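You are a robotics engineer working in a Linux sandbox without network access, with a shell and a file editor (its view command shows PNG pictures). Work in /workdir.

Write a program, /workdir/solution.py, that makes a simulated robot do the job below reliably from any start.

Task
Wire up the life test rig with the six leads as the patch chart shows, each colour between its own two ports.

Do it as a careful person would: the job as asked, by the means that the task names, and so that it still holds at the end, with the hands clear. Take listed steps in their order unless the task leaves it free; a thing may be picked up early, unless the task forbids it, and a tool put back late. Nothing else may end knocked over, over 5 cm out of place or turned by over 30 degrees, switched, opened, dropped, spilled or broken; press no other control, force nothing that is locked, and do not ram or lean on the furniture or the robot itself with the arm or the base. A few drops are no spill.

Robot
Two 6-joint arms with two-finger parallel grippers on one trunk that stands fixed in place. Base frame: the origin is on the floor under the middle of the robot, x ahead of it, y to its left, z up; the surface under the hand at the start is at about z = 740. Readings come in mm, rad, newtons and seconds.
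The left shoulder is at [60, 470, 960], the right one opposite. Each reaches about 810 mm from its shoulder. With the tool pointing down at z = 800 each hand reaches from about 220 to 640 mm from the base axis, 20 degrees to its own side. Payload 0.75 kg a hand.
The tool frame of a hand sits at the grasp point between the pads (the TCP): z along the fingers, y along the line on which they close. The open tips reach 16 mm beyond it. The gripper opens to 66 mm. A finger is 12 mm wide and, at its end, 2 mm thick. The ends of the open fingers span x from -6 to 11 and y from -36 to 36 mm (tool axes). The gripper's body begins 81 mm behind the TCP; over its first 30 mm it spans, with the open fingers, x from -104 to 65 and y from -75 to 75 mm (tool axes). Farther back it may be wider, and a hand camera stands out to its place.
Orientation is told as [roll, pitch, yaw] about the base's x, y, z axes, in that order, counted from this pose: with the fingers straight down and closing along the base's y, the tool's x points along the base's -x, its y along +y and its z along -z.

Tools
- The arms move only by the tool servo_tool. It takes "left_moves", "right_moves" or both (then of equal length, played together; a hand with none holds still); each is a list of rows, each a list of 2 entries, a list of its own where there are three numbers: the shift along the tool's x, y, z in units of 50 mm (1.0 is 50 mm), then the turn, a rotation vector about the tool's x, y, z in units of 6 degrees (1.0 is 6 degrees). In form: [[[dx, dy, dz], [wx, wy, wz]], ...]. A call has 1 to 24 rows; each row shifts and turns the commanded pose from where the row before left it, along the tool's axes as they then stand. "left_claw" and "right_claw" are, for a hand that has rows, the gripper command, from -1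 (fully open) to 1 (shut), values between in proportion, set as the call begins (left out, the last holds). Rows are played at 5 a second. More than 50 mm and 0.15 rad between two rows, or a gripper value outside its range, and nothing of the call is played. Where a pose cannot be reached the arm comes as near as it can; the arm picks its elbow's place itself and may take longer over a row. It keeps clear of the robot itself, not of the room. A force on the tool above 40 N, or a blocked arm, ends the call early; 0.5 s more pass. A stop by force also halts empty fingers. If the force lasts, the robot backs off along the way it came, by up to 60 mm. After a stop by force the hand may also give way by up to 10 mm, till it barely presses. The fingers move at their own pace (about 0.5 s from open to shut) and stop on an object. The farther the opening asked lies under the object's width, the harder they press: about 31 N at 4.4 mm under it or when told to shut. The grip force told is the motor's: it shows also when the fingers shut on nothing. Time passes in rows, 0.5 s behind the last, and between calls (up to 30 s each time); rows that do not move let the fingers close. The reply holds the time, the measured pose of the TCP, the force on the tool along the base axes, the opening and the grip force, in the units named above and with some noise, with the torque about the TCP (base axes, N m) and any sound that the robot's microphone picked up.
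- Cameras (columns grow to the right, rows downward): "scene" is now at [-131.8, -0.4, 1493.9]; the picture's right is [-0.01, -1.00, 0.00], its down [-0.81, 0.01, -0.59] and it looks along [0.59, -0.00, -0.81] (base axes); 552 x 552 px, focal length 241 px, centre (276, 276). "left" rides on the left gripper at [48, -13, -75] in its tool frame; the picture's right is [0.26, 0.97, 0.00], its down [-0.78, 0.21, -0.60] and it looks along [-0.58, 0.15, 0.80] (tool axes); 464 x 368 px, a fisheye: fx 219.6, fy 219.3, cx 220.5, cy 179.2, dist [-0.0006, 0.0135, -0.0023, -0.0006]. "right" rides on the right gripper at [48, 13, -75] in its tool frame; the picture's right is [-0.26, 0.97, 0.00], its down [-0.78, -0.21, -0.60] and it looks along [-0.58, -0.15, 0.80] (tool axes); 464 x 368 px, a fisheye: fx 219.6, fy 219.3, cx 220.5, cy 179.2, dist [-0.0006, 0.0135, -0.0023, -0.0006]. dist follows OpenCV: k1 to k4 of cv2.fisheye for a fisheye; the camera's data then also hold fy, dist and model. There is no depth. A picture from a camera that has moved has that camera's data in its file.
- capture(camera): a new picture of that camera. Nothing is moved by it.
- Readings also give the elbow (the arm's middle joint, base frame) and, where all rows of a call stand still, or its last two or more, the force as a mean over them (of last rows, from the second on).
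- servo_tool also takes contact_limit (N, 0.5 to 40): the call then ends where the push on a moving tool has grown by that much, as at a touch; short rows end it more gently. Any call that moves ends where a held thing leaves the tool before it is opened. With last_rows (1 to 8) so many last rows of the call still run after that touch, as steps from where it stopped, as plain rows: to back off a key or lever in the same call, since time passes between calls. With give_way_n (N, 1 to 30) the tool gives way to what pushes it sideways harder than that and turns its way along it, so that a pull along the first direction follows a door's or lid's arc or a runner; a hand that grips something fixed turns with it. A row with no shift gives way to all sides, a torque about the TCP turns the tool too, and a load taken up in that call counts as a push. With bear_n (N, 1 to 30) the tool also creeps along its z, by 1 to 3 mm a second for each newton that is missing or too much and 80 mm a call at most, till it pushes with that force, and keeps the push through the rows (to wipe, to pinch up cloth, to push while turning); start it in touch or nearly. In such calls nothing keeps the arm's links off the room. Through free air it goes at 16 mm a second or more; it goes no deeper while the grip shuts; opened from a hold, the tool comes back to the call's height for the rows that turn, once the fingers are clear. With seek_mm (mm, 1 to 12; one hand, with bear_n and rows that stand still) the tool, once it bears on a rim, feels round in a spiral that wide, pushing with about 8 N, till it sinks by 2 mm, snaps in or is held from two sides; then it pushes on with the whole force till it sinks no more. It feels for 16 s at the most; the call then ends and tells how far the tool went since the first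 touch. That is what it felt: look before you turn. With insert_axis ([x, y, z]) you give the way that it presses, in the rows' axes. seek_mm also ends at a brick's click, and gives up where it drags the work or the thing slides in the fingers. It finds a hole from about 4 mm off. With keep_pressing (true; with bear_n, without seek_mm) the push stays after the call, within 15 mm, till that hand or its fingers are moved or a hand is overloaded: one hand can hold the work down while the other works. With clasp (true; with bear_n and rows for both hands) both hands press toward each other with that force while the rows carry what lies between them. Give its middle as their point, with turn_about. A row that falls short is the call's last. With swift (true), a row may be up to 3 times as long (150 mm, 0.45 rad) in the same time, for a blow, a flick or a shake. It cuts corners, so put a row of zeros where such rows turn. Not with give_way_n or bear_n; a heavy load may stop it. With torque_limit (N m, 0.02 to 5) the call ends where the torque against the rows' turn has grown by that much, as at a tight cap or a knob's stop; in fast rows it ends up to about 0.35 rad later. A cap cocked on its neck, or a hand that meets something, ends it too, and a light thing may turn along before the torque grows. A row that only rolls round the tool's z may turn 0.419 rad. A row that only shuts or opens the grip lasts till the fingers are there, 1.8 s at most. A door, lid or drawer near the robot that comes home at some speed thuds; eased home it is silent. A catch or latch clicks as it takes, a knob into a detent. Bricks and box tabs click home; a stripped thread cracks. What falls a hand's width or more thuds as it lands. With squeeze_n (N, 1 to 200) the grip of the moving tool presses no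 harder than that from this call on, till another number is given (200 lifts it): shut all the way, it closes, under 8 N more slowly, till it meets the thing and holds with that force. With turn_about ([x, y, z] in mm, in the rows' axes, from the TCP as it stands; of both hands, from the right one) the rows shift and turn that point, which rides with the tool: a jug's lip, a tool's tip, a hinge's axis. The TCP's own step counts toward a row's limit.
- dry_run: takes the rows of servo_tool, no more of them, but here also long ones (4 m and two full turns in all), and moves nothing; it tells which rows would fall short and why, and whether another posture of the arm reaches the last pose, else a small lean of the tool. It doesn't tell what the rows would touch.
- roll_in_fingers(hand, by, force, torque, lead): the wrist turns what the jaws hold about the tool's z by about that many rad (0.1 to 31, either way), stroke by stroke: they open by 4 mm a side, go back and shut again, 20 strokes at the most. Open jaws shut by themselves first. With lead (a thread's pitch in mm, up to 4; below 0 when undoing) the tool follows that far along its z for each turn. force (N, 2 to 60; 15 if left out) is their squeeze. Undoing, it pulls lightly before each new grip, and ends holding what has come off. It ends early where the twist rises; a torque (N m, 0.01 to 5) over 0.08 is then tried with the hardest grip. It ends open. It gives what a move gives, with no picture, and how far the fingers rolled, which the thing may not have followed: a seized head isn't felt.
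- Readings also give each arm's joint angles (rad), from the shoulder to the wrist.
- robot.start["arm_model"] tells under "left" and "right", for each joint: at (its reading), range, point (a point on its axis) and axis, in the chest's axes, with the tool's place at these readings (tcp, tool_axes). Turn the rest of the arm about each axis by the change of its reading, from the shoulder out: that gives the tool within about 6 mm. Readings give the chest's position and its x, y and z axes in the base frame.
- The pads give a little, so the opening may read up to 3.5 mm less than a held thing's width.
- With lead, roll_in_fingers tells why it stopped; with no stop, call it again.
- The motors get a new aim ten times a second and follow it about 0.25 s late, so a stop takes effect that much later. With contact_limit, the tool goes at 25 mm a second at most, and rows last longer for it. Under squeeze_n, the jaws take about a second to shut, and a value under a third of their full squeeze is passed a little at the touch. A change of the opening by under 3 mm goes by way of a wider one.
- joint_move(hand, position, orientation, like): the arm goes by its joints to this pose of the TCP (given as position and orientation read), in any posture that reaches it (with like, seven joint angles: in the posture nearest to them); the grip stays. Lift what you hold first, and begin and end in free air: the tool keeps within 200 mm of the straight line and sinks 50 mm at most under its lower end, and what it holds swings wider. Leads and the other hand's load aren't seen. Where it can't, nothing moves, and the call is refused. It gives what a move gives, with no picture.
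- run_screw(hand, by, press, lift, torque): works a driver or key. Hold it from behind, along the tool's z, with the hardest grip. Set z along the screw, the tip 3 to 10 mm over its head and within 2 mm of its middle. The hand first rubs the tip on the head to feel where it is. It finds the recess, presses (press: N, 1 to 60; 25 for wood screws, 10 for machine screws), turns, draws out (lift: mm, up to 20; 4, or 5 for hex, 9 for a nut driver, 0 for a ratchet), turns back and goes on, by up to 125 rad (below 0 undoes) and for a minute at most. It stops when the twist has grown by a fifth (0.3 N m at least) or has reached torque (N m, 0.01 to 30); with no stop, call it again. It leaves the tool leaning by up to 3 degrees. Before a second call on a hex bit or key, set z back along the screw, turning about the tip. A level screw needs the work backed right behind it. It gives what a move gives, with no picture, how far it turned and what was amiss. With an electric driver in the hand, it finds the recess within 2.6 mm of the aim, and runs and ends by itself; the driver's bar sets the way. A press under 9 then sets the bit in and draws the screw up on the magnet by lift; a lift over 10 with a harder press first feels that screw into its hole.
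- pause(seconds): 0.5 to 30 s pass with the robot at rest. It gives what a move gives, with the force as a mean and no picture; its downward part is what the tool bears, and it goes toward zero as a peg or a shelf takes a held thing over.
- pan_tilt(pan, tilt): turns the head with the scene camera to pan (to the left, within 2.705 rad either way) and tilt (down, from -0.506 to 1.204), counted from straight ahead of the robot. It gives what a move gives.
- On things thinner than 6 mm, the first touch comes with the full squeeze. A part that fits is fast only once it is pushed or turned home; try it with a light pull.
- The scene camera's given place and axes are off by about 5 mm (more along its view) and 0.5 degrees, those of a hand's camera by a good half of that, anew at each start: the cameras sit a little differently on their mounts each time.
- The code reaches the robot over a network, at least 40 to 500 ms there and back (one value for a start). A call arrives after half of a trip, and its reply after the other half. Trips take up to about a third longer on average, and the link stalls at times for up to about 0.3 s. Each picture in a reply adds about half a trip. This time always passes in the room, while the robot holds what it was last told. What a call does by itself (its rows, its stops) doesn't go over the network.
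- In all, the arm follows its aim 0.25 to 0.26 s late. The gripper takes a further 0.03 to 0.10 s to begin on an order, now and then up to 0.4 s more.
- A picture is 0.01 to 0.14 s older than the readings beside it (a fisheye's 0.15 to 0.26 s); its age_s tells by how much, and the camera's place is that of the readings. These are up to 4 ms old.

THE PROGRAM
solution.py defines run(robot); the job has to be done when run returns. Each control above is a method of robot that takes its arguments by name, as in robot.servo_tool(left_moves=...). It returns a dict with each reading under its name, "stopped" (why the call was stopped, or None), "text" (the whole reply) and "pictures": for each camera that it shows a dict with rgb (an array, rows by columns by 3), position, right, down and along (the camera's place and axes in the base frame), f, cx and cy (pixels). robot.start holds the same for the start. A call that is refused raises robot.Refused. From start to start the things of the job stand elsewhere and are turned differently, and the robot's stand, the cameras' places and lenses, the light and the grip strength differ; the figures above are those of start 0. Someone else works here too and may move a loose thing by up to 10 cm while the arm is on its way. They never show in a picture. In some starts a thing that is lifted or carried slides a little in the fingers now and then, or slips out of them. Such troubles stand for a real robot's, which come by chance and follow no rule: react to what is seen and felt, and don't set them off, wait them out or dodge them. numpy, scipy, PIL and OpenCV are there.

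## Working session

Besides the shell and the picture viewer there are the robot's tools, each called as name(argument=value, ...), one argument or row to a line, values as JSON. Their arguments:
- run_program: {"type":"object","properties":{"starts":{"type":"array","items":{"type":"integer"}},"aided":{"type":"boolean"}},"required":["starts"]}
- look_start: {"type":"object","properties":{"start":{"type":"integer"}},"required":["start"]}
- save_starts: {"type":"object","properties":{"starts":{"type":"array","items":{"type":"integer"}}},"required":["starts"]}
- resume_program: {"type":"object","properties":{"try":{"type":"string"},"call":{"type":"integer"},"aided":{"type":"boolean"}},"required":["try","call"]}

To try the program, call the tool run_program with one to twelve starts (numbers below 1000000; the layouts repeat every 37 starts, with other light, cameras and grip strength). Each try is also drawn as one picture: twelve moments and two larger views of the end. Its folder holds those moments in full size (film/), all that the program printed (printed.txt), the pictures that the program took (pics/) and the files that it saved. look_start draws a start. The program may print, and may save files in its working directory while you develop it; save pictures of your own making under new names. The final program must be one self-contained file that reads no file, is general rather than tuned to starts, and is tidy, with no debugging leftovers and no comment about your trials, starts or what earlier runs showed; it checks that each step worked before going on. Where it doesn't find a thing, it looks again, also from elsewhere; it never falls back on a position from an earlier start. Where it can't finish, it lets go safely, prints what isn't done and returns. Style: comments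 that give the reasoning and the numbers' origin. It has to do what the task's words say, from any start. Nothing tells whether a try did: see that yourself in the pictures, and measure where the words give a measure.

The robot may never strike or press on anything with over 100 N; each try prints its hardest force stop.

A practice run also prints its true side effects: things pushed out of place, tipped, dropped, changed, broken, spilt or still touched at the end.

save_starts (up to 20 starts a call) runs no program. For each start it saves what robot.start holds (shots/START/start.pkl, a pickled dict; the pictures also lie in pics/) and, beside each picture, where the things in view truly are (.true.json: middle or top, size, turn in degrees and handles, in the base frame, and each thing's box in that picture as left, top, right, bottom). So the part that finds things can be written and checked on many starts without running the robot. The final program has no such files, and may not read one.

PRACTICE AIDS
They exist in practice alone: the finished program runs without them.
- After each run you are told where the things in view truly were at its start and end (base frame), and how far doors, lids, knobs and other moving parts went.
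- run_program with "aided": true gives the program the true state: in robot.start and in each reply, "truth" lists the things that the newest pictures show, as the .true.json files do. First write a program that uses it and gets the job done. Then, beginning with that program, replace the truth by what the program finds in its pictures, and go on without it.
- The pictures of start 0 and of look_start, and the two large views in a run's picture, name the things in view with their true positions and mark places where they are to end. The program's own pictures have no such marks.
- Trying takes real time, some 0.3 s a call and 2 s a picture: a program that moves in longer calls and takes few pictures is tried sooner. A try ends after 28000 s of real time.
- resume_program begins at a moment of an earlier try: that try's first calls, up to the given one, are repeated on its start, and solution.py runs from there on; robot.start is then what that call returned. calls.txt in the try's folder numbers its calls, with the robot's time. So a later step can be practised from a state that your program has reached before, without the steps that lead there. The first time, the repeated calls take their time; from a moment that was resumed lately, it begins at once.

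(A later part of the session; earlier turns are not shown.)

```bash
cd /workdir && ls -la && wc -l src/*.py dev.py && cat src/a_geom.py src/b_arm.py
```

```text
total 88660
drwxr-xr-x  9 agent agent     4096 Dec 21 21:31 .
drwxr-xr-x 22 root  root      4096 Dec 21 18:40 ..
drwxr-xr-x  2 agent agent     4096 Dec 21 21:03 __pycache__
-rw-r--r--  1 agent agent  3484248 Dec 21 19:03 ba.pkl
-rw-r--r--  1 agent agent     3560 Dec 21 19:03 ba.py
-rw-r--r--  1 agent agent     3581 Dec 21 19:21 ba2.py
-rw-r--r--  1 agent agent     2138 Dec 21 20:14 boxes.pkl
-rw-r--r--  1 agent agent      232 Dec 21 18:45 crop.py
-rw-r--r--  1 agent agent     4155 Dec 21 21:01 dev.py
-rw-r--r--  1 agent agent     2075 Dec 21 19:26 errm.py
-rw-r--r--  1 agent agent     2214 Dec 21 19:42 exp_pick.py
-rw-r--r--  1 agent agent     5058 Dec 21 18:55 kin.py
-rw-r--r--  1 agent agent     1493 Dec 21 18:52 lib0.py
-rw-r--r--  1 agent agent     1157 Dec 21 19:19 mk0.py
-rw-r--r--  1 agent agent      832 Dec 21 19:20 mk1.py
-rw-r--r--  1 agent agent      435 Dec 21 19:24 mk3.py
drwxr-xr-x  2 agent agent     4096 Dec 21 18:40 pics
-rw-r--r--  1 agent agent      750 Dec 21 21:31 rep.py
drwxr-xr-x 42 agent agent     4096 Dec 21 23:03 runs
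-rw-r--r--  1 agent agent     1249 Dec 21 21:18 sh.py
-rw-r--r--  1 agent agent     1388 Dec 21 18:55 sheet.py
drwxr-xr-x 27 agent agent     4096 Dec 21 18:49 shots
-rw-r--r--  1 agent agent     1392 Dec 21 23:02 solution.py
drwxr-xr-x  2 agent agent     4096 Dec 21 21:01 src
drwxr-xr-x  3 agent agent     4096 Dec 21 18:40 start0
-rw-r--r--  1 agent agent     1508 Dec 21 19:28 stiff.py
-rw-r--r--  1 agent agent     1463 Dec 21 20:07 stiff2.py
-rw-r--r--  1 agent agent     1022 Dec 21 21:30 t_blk.py
-rw-r--r--  1 agent agent      369 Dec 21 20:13 t_box.py
-rw-r--r--  1 agent agent      390 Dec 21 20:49 t_chart0.py
-rw-r--r--  1 agent agent     1539 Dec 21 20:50 t_chart1.py
-rw-r--r--  1 agent agent      578 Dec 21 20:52 t_chart2.py
-rw-r--r--  1 agent agent     1328 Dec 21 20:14 t_col.py
-rw-r--r--  1 agent agent     1410 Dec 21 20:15 t_fin.py
-rw-r--r--  1 agent agent      227 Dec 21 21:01 t_front.py
-rw-r--r--  1 agent agent      779 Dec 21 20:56 t_hand.py
-rw-r--r--  1 agent agent      264 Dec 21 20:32 t_lay.py
-rw-r--r--  1 agent agent     1316 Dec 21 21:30 t_plug.py
-rw-r--r--  1 agent agent      741 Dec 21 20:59 t_reach.py
-rw-r--r--  1 agent agent  3520860 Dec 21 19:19 tpl0.pkl
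-rw-r--r--  1 agent agent  3520894 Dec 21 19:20 tpl1.pkl
-rw-r--r--  1 agent agent 10561041 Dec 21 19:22 tpl2.pkl
-rw-r--r--  1 agent agent 10561041 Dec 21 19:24 tpl3.pkl
-rw-r--r--  1 agent agent 10561075 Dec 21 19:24 tpl4.pkl
-rw-r--r--  1 agent agent 48389453 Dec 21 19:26 trk.pkl
-rw-r--r--  1 agent agent     1454 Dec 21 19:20 trk.py
drwxr-xr-x  2 agent agent     4096 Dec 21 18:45 v
-rw-r--r--  1 agent agent      668 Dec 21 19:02 zoom.py
  147 src/a_geom.py
  205 src/b_arm.py
  184 src/c_box.py
   40 src/d_survey.py
  120 src/e_plug.py
   95 src/f_chart.py
  118 src/g_hand.py
   25 src/h_held.py
  400 src/i_job.py
   66 dev.py
 1400 total
import base64
import functools
import itertools

import cv2
import numpy as np
from scipy import ndimage
from scipy.optimize import least_squares, linear_sum_assignment, minimize
from scipy.spatial import ConvexHull
from scipy.spatial.transform import Rotation

# ---------------------------------------------------------------------------
# Geometry. Lengths are in mm and angles in rad, in the base frame.
# ---------------------------------------------------------------------------
rad = np.radians
norm = np.linalg.norm
UP = np.array([0.0, 0.0, 1.0])
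TABLE = 740.0  # height of the bench top


def rot_x(a):
    return np.array([[1, 0, 0], [0, np.cos(a), -np.sin(a)], [0, np.sin(a), np.cos(a)]])


def rot_y(a):
    return np.array([[np.cos(a), 0, np.sin(a)], [0, 1, 0], [-np.sin(a), 0, np.cos(a)]])


def rot_z(a):
    return np.array([[np.cos(a), -np.sin(a), 0], [np.sin(a), np.cos(a), 0], [0, 0, 1]])


def rot_of(vector):
    return cv2.Rodrigues(np.array(vector, float))[0]


def vector_of(rotation):
    return Rotation.from_matrix(rotation).as_rotvec()


def wrap(a):
    return (a + np.pi) % (2 * np.pi) - np.pi


def unit(v):
    return v / (norm(v, axis=-1, keepdims=True) + 1e-12)


def heading(a):
    return np.array([np.cos(a), np.sin(a), 0.0])


def bearing(v):
    return np.arctan2(v[1], v[0])


def tool_axes(yaw, pitch=0.0, roll=0.0):
    """The tool's axes, as columns, for an orientation as the robot tells it."""
    return rot_z(yaw) @ rot_y(pitch) @ rot_x(roll) @ np.diag([-1.0, 1.0, -1.0])


class View:
    """A picture with its lens, seen from a pose (axes: right, down, along)."""

    def __init__(self, picture, position=None, axes=None):
        self.picture = picture
        self.rgb = picture["rgb"]
        if position is None:
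            position = picture["position"]
            u, _, vt = np.linalg.svd(np.array([picture[k] for k in ("right", "down", "along")]).T)
            axes = u @ vt
        self.position, self.axes = np.array(position, float), axes
        self.focal = np.array([picture["f"], picture.get("fy", picture["f"])])
        self.centre = np.array([picture["cx"], picture["cy"]])
        self.dist = picture["dist"] if picture.get("model") == "fisheye" else None

    def moved(self, change):
        """The same picture from a pose shifted by change[:3] and turned by change[3:]."""
        return View(self.picture, self.position + change[:3], rot_of(change[3:]) @ self.axes)

    def stretch(self, angle):
        a, k = angle * angle, self.dist
        return 1 + a * (k[0] + a * (k[1] + a * (k[2] + a * k[3])))

    def pixels(self, points):
        v = (np.asarray(points, float) - self.position) @ self.axes
        if self.dist is None:
            return self.centre + self.focal * v[..., :2] / np.maximum(v[..., 2:], 1e-3)
        r = np.hypot(v[..., :1], v[..., 1:2]) + 1e-9
        angle = np.minimum(np.arctan2(r, v[..., 2:]), 1.7)
        return self.centre + self.focal * v[..., :2] * (angle * self.stretch(angle) / r)

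    def rays(self, pixels):
        p = (np.asarray(pixels, float) - self.centre) / self.focal
        if self.dist is None:
            return unit(np.concatenate([p, np.ones_like(p[..., :1])], -1)) @ self.axes.T
        r = np.hypot(p[..., :1], p[..., 1:]) + 1e-9
        angle = r
        for _ in range(4):
            angle = r / self.stretch(angle)
        return np.concatenate([p * np.sin(angle) / r, np.cos(angle)], -1) @ self.axes.T

    def on_level(self, pixels, z):
        """Where the pixels' rays meet the level plane at height z."""
        d = self.rays(pixels)
        return self.position + d * (z - self.position[2]) / np.minimum(d[..., 2:], -1e-3)

    def shows(self, pixels, margin=0):
        """Which pixels lie in the picture; a fisheye's image circle ends 1.1 rad off its axis."""
        size = np.array(self.rgb.shape[1::-1])
        ok = np.all((pixels >= margin) & (pixels <= size - 1 - margin), -1)
        if self.dist is not None:
            ok &= norm(pixels - self.centre, axis=-1) < 1.1 * self.focal[0] - margin
        return ok

    def sample(self, image, points):
        """Values of an image at a two-dimensional array of points in space."""
        uv = self.pixels(points).astype(np.float32)
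        return cv2.remap(image, uv, None, cv2.INTER_LINEAR, borderMode=cv2.BORDER_REPLICATE)

    def grey(self):
        return self.rgb.astype(np.float32).mean(2)


class Solid:
    """A convex thing, given by its corners."""

    def __init__(self, corners):
        self.planes = np.unique(ConvexHull(corners).equations.round(6), axis=0)

    def heights(self, points):
        return np.asarray(points) @ self.planes[:, :3].T + self.planes[:, 3]

    def gap(self, points):
        """How far points lie outside, at least."""
        return self.heights(points).max(-1)

    def hides(self, eye, points, margin=0.0):
        start, end = self.heights(eye) - margin, self.heights(points) - margin
        crossing = start / np.where(np.abs(start - end) < 1e-9, 1e-9, start - end)
        enters = np.where(start > 0, np.where(end > 0, 2, crossing), 0).max(-1)
        leaves = np.where((start <= 0) & (end > 0), crossing, 1).min(-1)
        return enters < leaves


def corners(xs, ys, zs):
    return np.array(list(itertools.product(xs, ys, zs)), float)
# ---------------------------------------------------------------------------
# The arms: turn, shoulder, elbow, then a roll-pitch-roll wrist. Link lengths
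# and ranges are those of robot.start["arm_model"].
# ---------------------------------------------------------------------------
UPPER_ARM, FOREARM, HAND = 305.9, 300.0, 199.7
CRANK = np.arctan2(60, 300)  # the elbow sits 60 mm off the upper arm's line
# The elbow is straight at 0.2 rad; near there its friction reads as a force that stops the arm.
LOWEST = np.array([-3.0, -1.75, 0.55, -2.9, 0.3, -2.95])
HIGHEST = np.array([3.0, 1.15, 3.0, 2.9, 2.1, 2.95])
# How far a joint's aim runs ahead of it when it turns backward and forward (friction and sag).
LEAD = np.array([[-3, -45, -10, -6, -6, -6], [3, -3, 2, 6, 6, 6]]) / 1000
STIFFNESS = np.array([130, 190, 400, 100, 130, 50.0])  # N m per rad, from how far pushed joints give
# Spread of what the readings get wrong: six joint zeros, the shoulder's place, and the camera's
# place and turn on its mount.
ARM_SPREAD = np.r_[0.01, 0.02, 0.03, 0.08, 0.05, 0.05, [3.0] * 3, [3.0] * 3, [0.007] * 3]


def chain(q):
    """The TCP (from the shoulder), the tool's axes, and each joint's place and axis."""
    turn = rot_z(q[0])
    elbow = turn @ rot_y(q[1] + CRANK)[:, 2] * UPPER_ARM
    fore = turn @ rot_y(q[1] + q[2])
    wrist = elbow + fore[:, 2] * FOREARM
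    rolled = fore @ rot_z(q[3])
    axes = rolled @ rot_y(q[4]) @ rot_z(q[5])
    places = np.array([np.zeros(3), np.zeros(3), elbow, wrist, wrist, wrist])
    spins = np.array([UP, turn[:, 1], turn[:, 1], fore[:, 2], rolled[:, 1], axes[:, 2]])
    return wrist + axes[:, 2] * HAND, axes, places, spins


def posture(tcp, axes):
    """Joint angles for a tool pose (from the shoulder), wrist bent forward; None if out of reach."""
    wrist = tcp - axes[:, 2] * HAND
    r = norm(wrist)
    if not 60 < r < UPPER_ARM + FOREARM - 1:
        return None
    lift = np.arccos((UPPER_ARM ** 2 + r * r - FOREARM ** 2) / (2 * UPPER_ARM * r))
    bend = np.arccos((r * r - UPPER_ARM ** 2 - FOREARM ** 2) / (2 * UPPER_ARM * FOREARM))
    q = [bearing(wrist), np.arccos(wrist[2] / r) - lift - CRANK, bend + CRANK]
    m = (rot_z(q[0]) @ rot_y(q[1] + q[2])).T @ axes
    return np.r_[q, bearing(m[:, 2]), np.arccos(np.clip(m[2, 2], -1, 1)), np.arctan2(m[2, 1], -m[2, 0])]


class Trouble(Exception):
    """A step did not work out; the job goes on from a fresh look."""


class Link:
    """The robot, with its newest readings and a count of the snaps that it has heard."""

    def __init__(self, robot):
        self.robot, self.readings, self.snaps = robot, robot.start, 0

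    def call(self, name, **arguments):
        try:
            reply = getattr(self.robot, name)(**arguments)
        except self.robot.Refused as refusal:
            raise Trouble(f"the robot refused {name}: {refusal}") from None
        if "left_position" in reply:
            self.readings = reply
        self.snaps += any(line.startswith("heard") and "snap" in line for line in reply.get("text", "").splitlines())
        return reply

    def capture(self, camera):
        return self.call("capture", camera=camera)["pictures"][camera]


class Arm:
    """One arm. Joint angles are as read; poses are true ones, corrected by `error`."""

    def __init__(self, link, side):
        self.link, self.side = link, side
        self.sign = 1 if side == "right" else -1
        self.shoulder = np.add(link.readings["chest position"], link.readings["arm_model"][side]["point"][1])
        self.error = np.zeros(len(ARM_SPREAD))
        self.lead = LEAD.copy()
        self.update()
        self.aim = self.q.copy()

    def reading(self, name):
        return self.link.readings[f"{self.side}_{name}"]

    def update(self):
        """Take the joint angles from the readings, sharpened by the steadier reading of the pose."""
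        j = self.reading("joint angles")
        q = np.array([self.sign * j[0], j[1], j[3], self.sign * j[4], j[5], self.sign * j[6]])
        roll, pitch, yaw = self.reading("orientation")
        tcp, axes, places, spins = chain(q)
        jac = np.c_[np.cross(spins, tcp - places), HAND * spins].T
        miss = np.r_[self.reading("position") - self.shoulder - tcp, HAND * vector_of(tool_axes(yaw, pitch, roll) @ axes.T)]
        self.q = q + np.linalg.solve(jac.T @ jac + 50 ** 2 * np.eye(6), jac.T @ miss)

    def pose(self, q=None, error=None):
        error = self.error if error is None else error
        tcp, axes = chain((self.q if q is None else q) + error[:6])[:2]
        return self.shoulder + error[6:9] + tcp, axes

    def point(self, local, q=None):
        tcp, axes = self.pose(q)
        return tcp + np.asarray(local) @ axes.T

    def view(self, picture, q=None, error=None):
        """A picture of this hand's camera, from where the camera truly was."""
        q, error = self.q if q is None else q, self.error if error is None else error
        told, (told_tcp, told_axes), (tcp, axes) = View(picture), chain(q)[:2], self.pose(q, error)
        mount = (told.position - self.shoulder - told_tcp) @ told_axes + error[9:12]
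        return View(picture, tcp + axes @ mount, axes @ rot_of(error[12:]) @ told_axes.T @ told.axes)

    def look(self):
        # A picture can be 0.26 s older than the readings, so the arm must have come to rest.
        self.play([self.aim])
        return self.view(self.link.capture(self.side))

    def joints_for(self, tcp, axes):
        """Joint angles for a tool pose; None if it is out of reach."""
        q = posture(tcp - self.shoulder - self.error[6:9], axes)
        if q is None or np.any(q - self.error[:6] < LOWEST) or np.any(q - self.error[:6] > HIGHEST):
            return None
        return q - self.error[:6]

    def bring(self, q, local, place, along=None, toward=None, ease=(1, 1, 1, 0, 0, 0)):
        """Change q little, so that a point of the tool gets to a place, and its line `along` points
        `toward`. `ease` tells how freely each joint may take part. Near the stretched wrist, where
        the plugs go in, this stays tame while a full pose would spin the forearm."""
        q, ease = np.array(q, float), np.array(ease, float)
        for _ in range(12):
            tcp, axes, places, spins = chain(q + self.error[:6])
            point = tcp + axes @ local
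            jac, miss = np.cross(spins, point - places).T, place - self.shoulder - self.error[6:9] - point
            if along is not None:
                jac = np.r_[jac, 100 * np.cross(spins, axes @ along).T]
                miss = np.r_[miss, 100 * (toward - axes @ along)]
            jac = jac * ease
            step = ease * np.linalg.solve(jac.T @ jac + 9 * np.eye(6), jac.T @ miss)
            q += step * min(1, 0.3 / (np.abs(step).max() + 1e-9))
            if np.abs(step).max() < 1e-4:
                break
        return q

    def way(self, start, goal, step=30.0):
        """Joint angles from start to goal: the wrist turns evenly while the TCP goes straight."""
        a, b = self.pose(start)[0], self.pose(goal)[0]
        count = int(max(norm(b - a) / step, norm(goal - start) / 0.14)) + 1
        while True:
            way = [self.bring(start + (goal - start) * t, np.zeros(3), a + (b - a) * t) for t in np.arange(1, count) / count]
            way = [q if q[2] > LOWEST[2] - 0.1 else start + (goal - start) * (i + 1) / count for i, q in enumerate(way)]
            rows = np.array(self.rows([start] + way + [goal]))
            # A row may shift by 1 unit (50 mm) and turn by 1.43 units (0.15 rad).
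            if np.all(norm(rows, axis=2) < [0.95, 1.35]):
                return way + [goal]
            count += 1 + count // 5

    @staticmethod
    def rows(way):
        poses = [chain(q)[:2] for q in way]
        return [[list((p1 - p0) @ r0 / 50), list(vector_of(r0.T @ r1) / rad(6))]
                for (p0, r0), (p1, r1) in zip(poses, poses[1:])]

    def play(self, way, opening=None, **options):
        """Aim at these joint angles in turn. Gives why the arm was stopped, or None."""
        if opening is not None:
            options[self.side + "_claw"] = 1 - opening / 33
        for first in range(0, len(way), 24):
            part = list(way[first:first + 24])
            stopped = self.link.call("servo_tool", **{self.side + "_moves": self.rows([self.aim] + part)}, **options)["stopped"]
            self.update()
            self.aim = np.array(self.q if stopped else part[-1])
            if stopped:
                return stopped
        return None

    def jump(self, q):
        """Go by the robot's own joint_move. Rows count from the commanded pose, which the robot
        does not tell; after this move it is known."""
        tcp, axes = chain(q)[:2]
        yaw, pitch, roll = Rotation.from_matrix(axes @ tool_axes(0)).as_euler("ZYX")
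        stopped = self.link.call("joint_move", hand=self.side, position=list(self.shoulder + tcp), orientation=[roll, pitch, yaw],
                                 like=[self.sign * q[0], q[1], 0.0, q[2], self.sign * q[3], q[4], self.sign * q[5]])["stopped"]
        self.update()
        self.aim = np.array(self.q if stopped else q)

    def move(self, *goals, step=30.0, **options):
        """Go through these joint angles; at the last, each joint is aimed beyond its goal by what
        friction holds back. Gives why the arm was stopped, or None."""
        change = goals[-1] - ([self.q] + list(goals))[-2]
        side, joints = (change > 0).astype(int), np.arange(6)
        moving = (np.abs(change) > 0.0006) | (len(goals) > 1)
        aims = [self.aim] + [q + self.lead.mean(0) for q in goals[:-1]] + [np.where(moving, goals[-1] + self.lead[side, joints], self.aim)]
        stopped = self.play([q for a, b in zip(aims, aims[1:]) for q in self.way(a, b, step)], **options)
        if not stopped:
            moving &= np.abs(change) > 0.01 * (len(goals) > 1)
            seen = np.clip(self.aim - self.q, LEAD[side, joints] - 0.015, LEAD[side, joints] + 0.015)
            self.lead[side[moving], joints[moving]] = seen[moving]
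        return stopped

    def pushing(self, q, local, force):
        """The aim at which the arm, standing at q, puts this force (N) on a point of the tool."""
        tcp, axes, places, spins = chain(q)
        return q + np.cross(spins, tcp + axes @ local - places) @ force / 1000 / STIFFNESS

    def rest(self):
        """Aim where the arm stands, so that it stops pressing on what it touches."""
        self.lead = LEAD.copy()
        reach = norm(chain(self.q)[0][:2])
        return self.q + [0, -0.02 * reach / 650, -0.004, 0, 0, 0]
```

```bash
cd /workdir && cat src/i_job.py
```

```text
# ---------------------------------------------------------------------------
# The job.
# ---------------------------------------------------------------------------
CRUISE = TABLE + 165  # a hanging pin passes over the plugs that are in, and the far plug stays on the bench
TETHER = 310.0  # how far from its other end a plug may be laid: the cable is 400 mm long
ALL_JOINTS = (1, 1, 1, 0.3, 1, 1)


class Job:
    def __init__(self, link, boxes):
        self.link, self.bench = link, Bench(boxes)
        self.arms = [Arm(link, "left"), Arm(link, "right")]
        self.parked = set()
        self.head_shift = np.zeros(6)
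        self.ground, self.front = None, None
        self.held = None

    def note(self, *words):
        pass

    # ---- moving about ----

    def park_pose(self, arm):
        # Above and beside the leads: out of the other arm's way and out of the head camera's view.
        return arm.joints_for(np.array([290.0, -500.0 * arm.sign, 1020.0]), tool_axes(0))

    def park(self, arm):
        if arm not in self.parked:
            self.travel(arm, self.park_pose(arm))
            self.parked.add(arm)

    def raised(self, arm, q):
        tcp, axes = arm.pose(q)
        if tcp[2] > CRUISE - 10:
            return []
        above = np.r_[tcp[:2], CRUISE]
        straight = arm.joints_for(above, axes)
        return [straight if straight is not None and norm(straight - q) < 0.9 else arm.bring(q, np.zeros(3), above)]

    def travel(self, arm, goal, opening=None):
        """Go up, across and down; by a nearer, higher place if the chart or the stand is in the way."""
        for other in self.arms:
            if other is not arm:
                self.park(other)
        self.parked.discard(arm)
        width = int(max(arm.reading("opening"), opening or 0) / 4 + 1) * 4
        for _ in range(3):
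            up, down = self.raised(arm, arm.q), self.raised(arm, goal)
            (a, a_axes), (b, b_axes) = arm.pose(), arm.pose(goal)
            middle = ((up or [arm.q])[0] + (down or [goal])[0]) / 2
            routes = [[goal]] * bool(norm((a - b)[:2]) < 40 and norm(vector_of(a_axes.T @ b_axes)) < 0.6) + [up + down + [goal]]
            routes += [up + [arm.bring(middle, np.zeros(3), np.r_[min(a[0], b[0]) - back, (a[1] + b[1]) / 2, CRUISE + 30])] + down + [goal] for back in (0, 90)]
            enough = min(25, *[self.bench.clearance(arm, q, width) - 3 for q in (arm.q, goal)])
            best = (-np.inf, None)
            for route in routes:
                room = min(self.bench.clearance(arm, q, width) for p, n in zip([arm.q] + route, route) for q in arm.way(p, n, 45))
                best = max(best, (room, route), key=lambda option: option[0])
                if room >= enough:
                    break
            if best[0] < min(enough, 0):
                raise Trouble("no free way for the hand")
            stopped = arm.move(*best[1], step=30 if self.held else 44, opening=opening)
            if not stopped:
                return
            self.note("travel stopped", stopped)
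            if self.held and arm.reading("opening") < 8:
                raise Trouble("the plug slipped out")
        raise Trouble(stopped)

    def vantage(self, arm, target, distance, pitches, turns):
        """Joint angles from which the hand camera sees a place past its own fingers; None if there are none."""
        camera, sight = np.array([48, 13 * arm.sign, -75]), unit(np.array([-0.2, 0, 1]))
        for pitch, turn in itertools.product(pitches, turns):
            axes = tool_axes(bearing(target - arm.shoulder) - arm.sign * rad(turn), rad(pitch))
            q = arm.joints_for(target - axes @ (camera + distance * sight), axes)
            if q is not None and q[2] > 0.75 and q[4] > 0.35 and self.bench.clearance(arm, q, 68) > 25:
                return q
        return None

    def overview(self):
        for arm in self.arms:
            self.park(arm)
        return View(self.link.capture("scene")).moved(self.head_shift)

    # ---- getting to know the bench ----

    def prepare(self):
        bench = self.bench
        for arm in self.arms:
            arm.jump(self.park_pose(arm))
            self.parked.add(arm)
        self.link.call("pan_tilt", pan=0.0, tilt=0.94)
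        self.link.call("pause", seconds=0.5)
        view = self.overview()
        for box in bench.boxes:
            score, box.pose = spot_box(view, box)
            self.note(box.name, score, box.pose)
        front, *rear = sorted(bench.boxes, key=lambda box: box.pose[0])
        score, bench.chart = spot_chart(view, np.mean([box.pose for box in rear], axis=0))
        self.front = front_edge(view, front.pose[0] - 75)
        self.note("chart", score, bench.chart, "front", self.front)
        bench.rebuild()
        colours, ports = chart_evidence(view, bench.chart, bench.boxes)
        for end, k in enumerate(best_match(ports)[0]):
            bench.sockets[k].colour = list(BARS)[best_match(colours)[0][end // 2]]
        self.survey = Survey(bench.boxes, self.arms)
        for arm in self.arms:
            near, far = sorted(rear, key=lambda box: arm.sign * box.pose[1])
            middles = [box.to_base(np.zeros(3)) for box in (front, near, far)]
            for target, pitches, turns in ((middles[0], (10, 0, -10, -20, -30), (45, 30)), (middles[1], (-10, -20, -30), (-10, 0)),
                                           ((middles[1] + middles[2]) / 2, (-45, -55), (25, 35, 15)), (middles[0], (-45, -55), (-25, -35, 0, 25))):
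                q = self.vantage(arm, target, 200, pitches, turns)
                if q is not None:
                    self.travel(arm, q, opening=66)
                    located = locate(arm.look(), bench.boxes, 8, 0.08)
                    self.note("survey", located and len(located[1]))
                    if located:
                        self.survey.add(arm, *located[:2])
                        self.survey.fit(5)
            q = self.vantage(arm, on_sheet(bench.chart, np.array([0, 170])), 380, (-70, -60, -80), (40, 30, 50))
            if q is not None:
                self.travel(arm, q)
                self.link.tag = "chart"
                arm.look()
        self.survey.fit()
        self.head_shift[:2] = np.mean([box.pose for box in bench.boxes] - self.survey.first, axis=0)[:2]
        bench.chart[:2] += self.head_shift[:2]
        bench.rebuild()
        self.note("boxes", [box.pose for box in bench.boxes], "shift", self.head_shift[:2], [arm.error for arm in self.arms])

    # ---- finding and taking a plug ----

    def inspect(self, colour, place, arms):
        """The plugs of a colour round a place, as a hand sees them from close by, and that ground."""
        for pitch, arm in itertools.product((10, -5, -20, -35), arms):
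            q = self.vantage(arm, place, 215, (pitch,), (0, 30, -30))
            if q is not None:
                self.travel(arm, q, opening=66)
                ground = Ground(arm.look(), place, (75, 75), self.bench.solids + [Fingers(arm)], place[2] - THICK / 2)
                plugs = ground.plugs(colour)
                self.note("inspect", arm.side, place, [(p.place, round(p.angle, 2), round(p.score, 2)) for p in plugs])
                return [plug for plug in plugs if plug.score > 0.6], ground
        return [], None

    def search(self, colour, hint):
        """Give the plugs of a colour, one close look after another."""
        if hint:
            yield self.inspect(colour, *hint)
        self.ground = Ground(self.overview(), (450, 30), (260, 600), self.bench.solids)
        candidates, tried = self.ground.plugs(colour), []
        self.note("scene", colour, [(p.place, round(p.angle, 2), round(p.score, 2)) for p in candidates[:6]])
        for candidate in candidates[:8]:
            if all(norm(candidate.place - place) > 50 for place in tried):
                tried.append(candidate.place)
                yield self.inspect(colour, candidate.place, sorted(self.arms, key=lambda arm: norm(arm.shoulder - candidate.place)))

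    def grasp_room(self, arm, plug, turn, tilt):
        """How much room the hand has for this grasp; negative if it has none."""
        low, high = (arm.joints_for(*grasp_pose(plug, turn, tilt, lift)) for lift in (0, 40))
        if low is None or high is None or min(low[2], high[2]) < 0.7:
            return -1.0
        return min(self.bench.clearance(arm, q, JAWS) for q in (low, high)) - 3

    def staging(self, plug, grasps, takers, socket):
        """Where to lay a plug so that an arm that reaches its socket can take it properly."""
        grid = level_grid(((self.front + 45 + 560) / 2, 40), ((560 - self.front - 45) / 2, 440), TABLE + THICK / 2, 20.0).reshape(-1, 3)
        room = np.min([box.distance(grid) for box in self.bench.boxes], axis=0)
        anchors = [s.place for s in self.bench.sockets if s.filled and s.colour == plug.colour]
        fits = room > 32
        for anchor in anchors:
            fits &= norm(grid - anchor, axis=1) < TETHER
        grid, room = grid[fits], room[fits]
        cost = 0.3 * norm(grid - socket.place, axis=1) + 0.6 * norm(grid - plug.place, axis=1) + 3 * np.maximum(70 - room, 0)
        cost += 600 * self.ground.clutter(grid, 20, plug.colour)
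        angles = np.arange(-np.pi, np.pi, np.pi / 8)
        # The cable trails behind, so a plug lies best with its pin the way it was carried.
        way = grid - (plug.place - 60 * heading(plug.angle))
        cost = cost[:, None] + 50 * wrap(angles - np.arctan2(way[:, 1], way[:, 0])[:, None]) ** 2
        for k in np.argsort(cost, axis=None):
            laid = Plug(plug.colour, grid[k // len(angles)], angles[k % len(angles)], 1.0)
            for taker in takers:
                # The plug may settle a little off the place and angle at which it is let go.
                if all(self.grasp_room(taker, Plug(None, laid.place + shift * unit(laid.place - taker.shoulder) * [1, 1, 0], laid.angle + twist, 1), 0, TILT) > 4
                       for shift, twist in ((15, 0), (0, 0.25), (0, -0.25))):
                    for arm, turn, tilt in grasps:
                        if self.grasp_room(arm, laid, turn, tilt) > 4:
                            return (arm, turn, tilt), laid, taker
        return None

    def plan(self, plugs, ground, takers, socket):
        """Choose a plug and a grasp. Gives them with a place to lay it first, or with None to go straight on."""
        def merit(plug):
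            beside = plug.place + corners((-10, 0, 10), (-12, 0, 12), (0,)) @ rot_z(plug.angle).T
            return plug.score - 2 * ground.clutter(beside, 2, plug.colour).mean()

        direct = [(merit(plug) + 0.01 * min(room, 20) - 0.05 * k, plug, arm) for plug in plugs for k, arm in enumerate(takers)
                  for room in [self.grasp_room(arm, plug, 0, TILT)] if room > 0]
        if direct:
            _, plug, arm = max(direct, key=lambda option: option[0])
            return plug, (arm, 0, TILT), None, None
        for plug in sorted(plugs, key=merit, reverse=True):
            grasps = [(arm, turn, rad(tilt)) for turn in (0, np.pi) for tilt in (20, 0, 37, -20, -35) for arm in self.arms]
            grasps = [grasp for grasp in grasps if self.grasp_room(grasp[0], plug, *grasp[1:]) > 0]
            staged = grasps and self.staging(plug, grasps, takers, socket)
            if staged:
                return (plug, *staged)
        return None

    def grasp_joints(self, arm, plug, turn, tilt, lift):
        q = arm.joints_for(*grasp_pose(plug, turn, tilt, lift))
        if q is None:
            raise Trouble("the plug lies out of reach")
        return q

    def touch_down(self, arm, plug, turn, tilt):
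        """Lower the fingertips on to the ground, so that their height is certain, and stop pressing."""
        for lift in (20, 9):
            if arm.move(self.grasp_joints(arm, plug, turn, tilt, lift), step=15):
                raise Trouble("the hand met something")
        arm.move(self.grasp_joints(arm, plug, turn, tilt, -6), step=5)
        arm.play([arm.rest()])
        self.note("touch", (arm.pose()[0] - grasp_pose(plug, turn, tilt)[0]) @ rot_z(plug.angle))

    def pick(self, arm, plug, turn, tilt):
        for _ in range(3):
            self.travel(arm, self.grasp_joints(arm, plug, turn, tilt, 40), opening=JAWS)
            self.link.tag = "hover"
            seen = Ground(arm.look(), plug.place, (22, 22), self.bench.solids + [Fingers(arm)], plug.place[2] - THICK / 2).plugs(plug.colour)
            self.note("hover", [((p.place - plug.place) @ rot_z(plug.angle), round(wrap(p.angle - plug.angle), 2), round(p.score, 2)) for p in seen])
            if not seen:
                raise Trouble("the plug is gone")
            before, plug = plug, min(seen, key=lambda other: norm(other.place - plug.place))
            if self.grasp_room(arm, plug, turn, tilt) < -0.9:
                raise Trouble("the plug lies otherwise than it seemed")
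            if norm(plug.place - before.place) < 12 and abs(wrap(plug.angle - before.angle)) < 0.25:
                break
        self.touch_down(arm, plug, turn, tilt)
        self.held = (arm, turn, tilt)
        arm.play([arm.aim], opening=0)
        if not 10 < arm.reading("opening") < 14:
            raise Trouble(f"the fingers closed to {arm.reading('opening')} mm, not on a plug")
        tcp, axes = arm.pose()
        level, level_axes = grasp_pose(plug, turn, tilt)
        along = unit(heading(plug.angle) @ axes * [1, 0, 1])
        # The fingertips stand on the ground, which fixes the plug's height in the hand.
        tip = ((plug.tip - np.r_[tcp[:2], level[2]]) @ axes) * [1, 0, 1]
        grip = Grip(tip, along)
        if turn == 0 and tilt == TILT:
            self.link.tag = "grip"
            self.link.extra = (plug.colour, tcp, axes, grip)
            grip, fit = measure_grip(arm.look(), tcp, axes, grip, 6)
            self.note("grip", tip, grip.tip, grip.along, round(fit, 2))
        return grip

    def lay(self, arm, laid, turn, tilt):
        self.travel(arm, self.grasp_joints(arm, laid, turn, tilt, 40))
        self.touch_down(arm, laid, turn, tilt)
        arm.play([arm.aim], opening=JAWS)
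        self.held = None
        arm.move(self.grasp_joints(arm, laid, turn, tilt, 40), step=15)

    # ---- plugging in ----

    def sight(self, arm, socket, grip, slack=5):
        """Look at plug and panel together. Gives the grip, and the socket's place as the arm counts."""
        tcp, axes = arm.pose()
        self.link.extra = (socket.colour, tcp, axes, grip)
        view = arm.look()
        tcp, axes = arm.pose()
        located = locate(view, self.bench.boxes, 2, 0.015, socket.box)
        if not located or sum(f[0] is socket.box for f in located[1]) < 3:
            raise Trouble("the panel is not where it was")
        grip, fit = measure_grip(view, tcp, axes, grip, slack)
        goal = view.position + view.axes @ located[0].axes.T @ (socket.place - located[0].position)
        self.note("sight", len(located[1]), "goal", goal - socket.place, "tip", grip.tip, round(fit, 2), "tip-goal", arm.point(grip.tip) - goal)
        return grip, goal

    def line_up(self, arm, grip, goal):
        """Set turn and elbow so that the shoulder alone swings the pin into the hole.

        These joints stick and slip by several mm, but a stroke that is run again ends the same
        way, so the stroke is repeated with its end corrected by what it missed.
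        """
        aim, miss = arm.aim.copy(), arm.bring(arm.q, grip.tip, goal) - arm.q
        aim[[0, 2]] = (arm.q + miss + LEAD[1])[[0, 2]]
        for _ in range(6):
            back = aim - [0.014, 0, 0.026, 0, 0, 0]
            if arm.play([back, back, aim]):
                raise Trouble("the hand met something")
            miss = arm.bring(arm.q, grip.tip, goal) - arm.q
            self.note("stroke", miss[:3] * 1000)
            if abs(miss[0]) < 0.0009 and abs(miss[2]) < 0.0018:
                break
            aim[[0, 2]] += miss[[0, 2]]

    def press(self, arm, grip, goal):
        """Lower the pin and push, harder step by step, till the plug snaps in. Gives how deep it got."""
        snaps = self.link.snaps
        aim = arm.aim.copy()
        aim[0], aim[2] = arm.q[0], arm.q[2] - 0.004
        aim[1] += (arm.bring(arm.q, grip.tip, goal) - arm.q)[1] + 0.008
        arm.play([arm.aim + (aim - arm.aim) * t for t in (0.4, 0.7, 1)])
        entry = arm.point(grip.tip)
        self.note("entry", entry - goal)
        for force in (3, 6, 9, 12, 15):
            tip = arm.point(grip.tip)
            deeper = arm.bring(arm.q, grip.tip, np.r_[entry[:2], tip[2] - 3], grip.along, -UP, np.ones(6))
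            aim = arm.pushing(deeper, grip.tip, -force * UP) + [0, -0.007, -0.009, 0, 0, 0]
            stopped = arm.play([(arm.aim + aim) / 2, aim])
            depth = (goal - arm.point(grip.tip))[2]
            self.note("push", force, arm.point(grip.tip) - goal)
            if stopped or self.link.snaps > snaps or (force >= 6 and depth < 3):
                break
        return self.link.snaps > snaps, depth

    def insert(self, arm, socket, grip):
        q = upright_posture(self.bench, arm, socket)[1]

        def above(goal, height):
            seated = arm.bring(q, grip.tip, goal, grip.along, -UP, ALL_JOINTS)
            return seated - [0, height / norm((goal - arm.shoulder)[:2]), 0, 0, 0, 0]

        self.note("insert", str(socket), arm.side, q)
        self.travel(arm, above(socket.place, 22))
        self.link.tag = "high"
        grip, goal = self.sight(arm, socket, grip, 8)
        for attempt in range(5):
            arm.move(above(goal, 9), step=10)
            for _ in range(3):
                self.line_up(arm, grip, goal)
                self.link.tag = "low"
                grip, goal = self.sight(arm, socket, grip, 3)
                miss = arm.bring(arm.q, grip.tip, goal) - arm.q
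                if abs(miss[0]) < 0.0015 and abs(miss[2]) < 0.003:
                    break
            snapped, depth = self.press(arm, grip, goal)
            self.link.tag = f"pressed {snapped} {depth:.1f}"
            self.link.extra = (socket.colour, *arm.pose(), grip)
            self.link.capture(arm.side)
            arm.play([arm.rest()] * 2)
            if snapped:
                socket.filled = True
                self.release(arm)
                return
            tip = arm.point(grip.tip)
            arm.move(arm.bring(arm.q, grip.tip, np.r_[tip[:2], goal[2] + 6], grip.along, -UP, np.ones(6)), above(goal, 22), step=6)
            grip = Grip(grip.tip + (2.5, -5, 7.5, -10, 5)[attempt] * unit(grip.tip - [48, 13 * arm.sign, -75]), grip.along)
            self.link.tag = "high"
            grip, goal = self.sight(arm, socket, grip, 5)
        raise Trouble("the plug does not go in")

    def release(self, arm):
        """Open, and draw the fingers back along themselves so that they slide out from under the cable."""
        arm.play([arm.aim], opening=22)
        self.held = None
        tcp, axes = arm.pose()
        arm.move(arm.bring(arm.q, np.zeros(3), tcp - 40 * axes[:, 2] + 15 * UP), step=15)

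    # ---- the whole ----

    def connect(self, socket):
        postures = {arm: upright_posture(self.bench, arm, socket) for arm in self.arms}
        takers = sorted((arm for arm in self.arms if postures[arm]), key=lambda arm: -postures[arm][0])
        if not takers:
            raise Trouble("no arm reaches the port")
        hint = None
        for _ in range(4):
            plan = next(filter(None, (self.plan(plugs, ground, takers, socket) for plugs, ground in self.search(socket.colour, hint))), None)
            if not plan:
                raise Trouble("no plug to be had")
            plug, (arm, turn, tilt), laid, taker = plan
            self.note("plan", str(socket), arm.side, plug.place, round(plug.angle, 2), round(turn, 2), round(tilt, 2), laid and (laid.place, laid.angle, taker.side))
            grip = self.pick(arm, plug, turn, tilt)
            if not laid:
                return self.insert(arm, socket, grip)
            self.lay(arm, laid, turn, tilt)
            hint = (laid.place, [taker, arm])
        raise Trouble("the plug does not lie as it should")

    def let_go(self):
        if self.held:
            arm = self.held[0]
            self.held = None
            arm.play([arm.rest()], opening=JAWS)

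    def order(self):
        sockets = self.bench.sockets
        return [s for colour in self.colours for s in sorted((s for s in sockets if s.colour == colour), key=lambda s: s.place[0] + 0.2 * s.place[1])]

    def work(self):
        for socket in self.order():
            for _ in range(3):
                if not socket.filled:
                    self.note("==", str(socket))
                    try:
                        self.connect(socket)
                    except Trouble as trouble:
                        self.note("TROUBLE", trouble)
                        self.let_go()
        self.overview()
```

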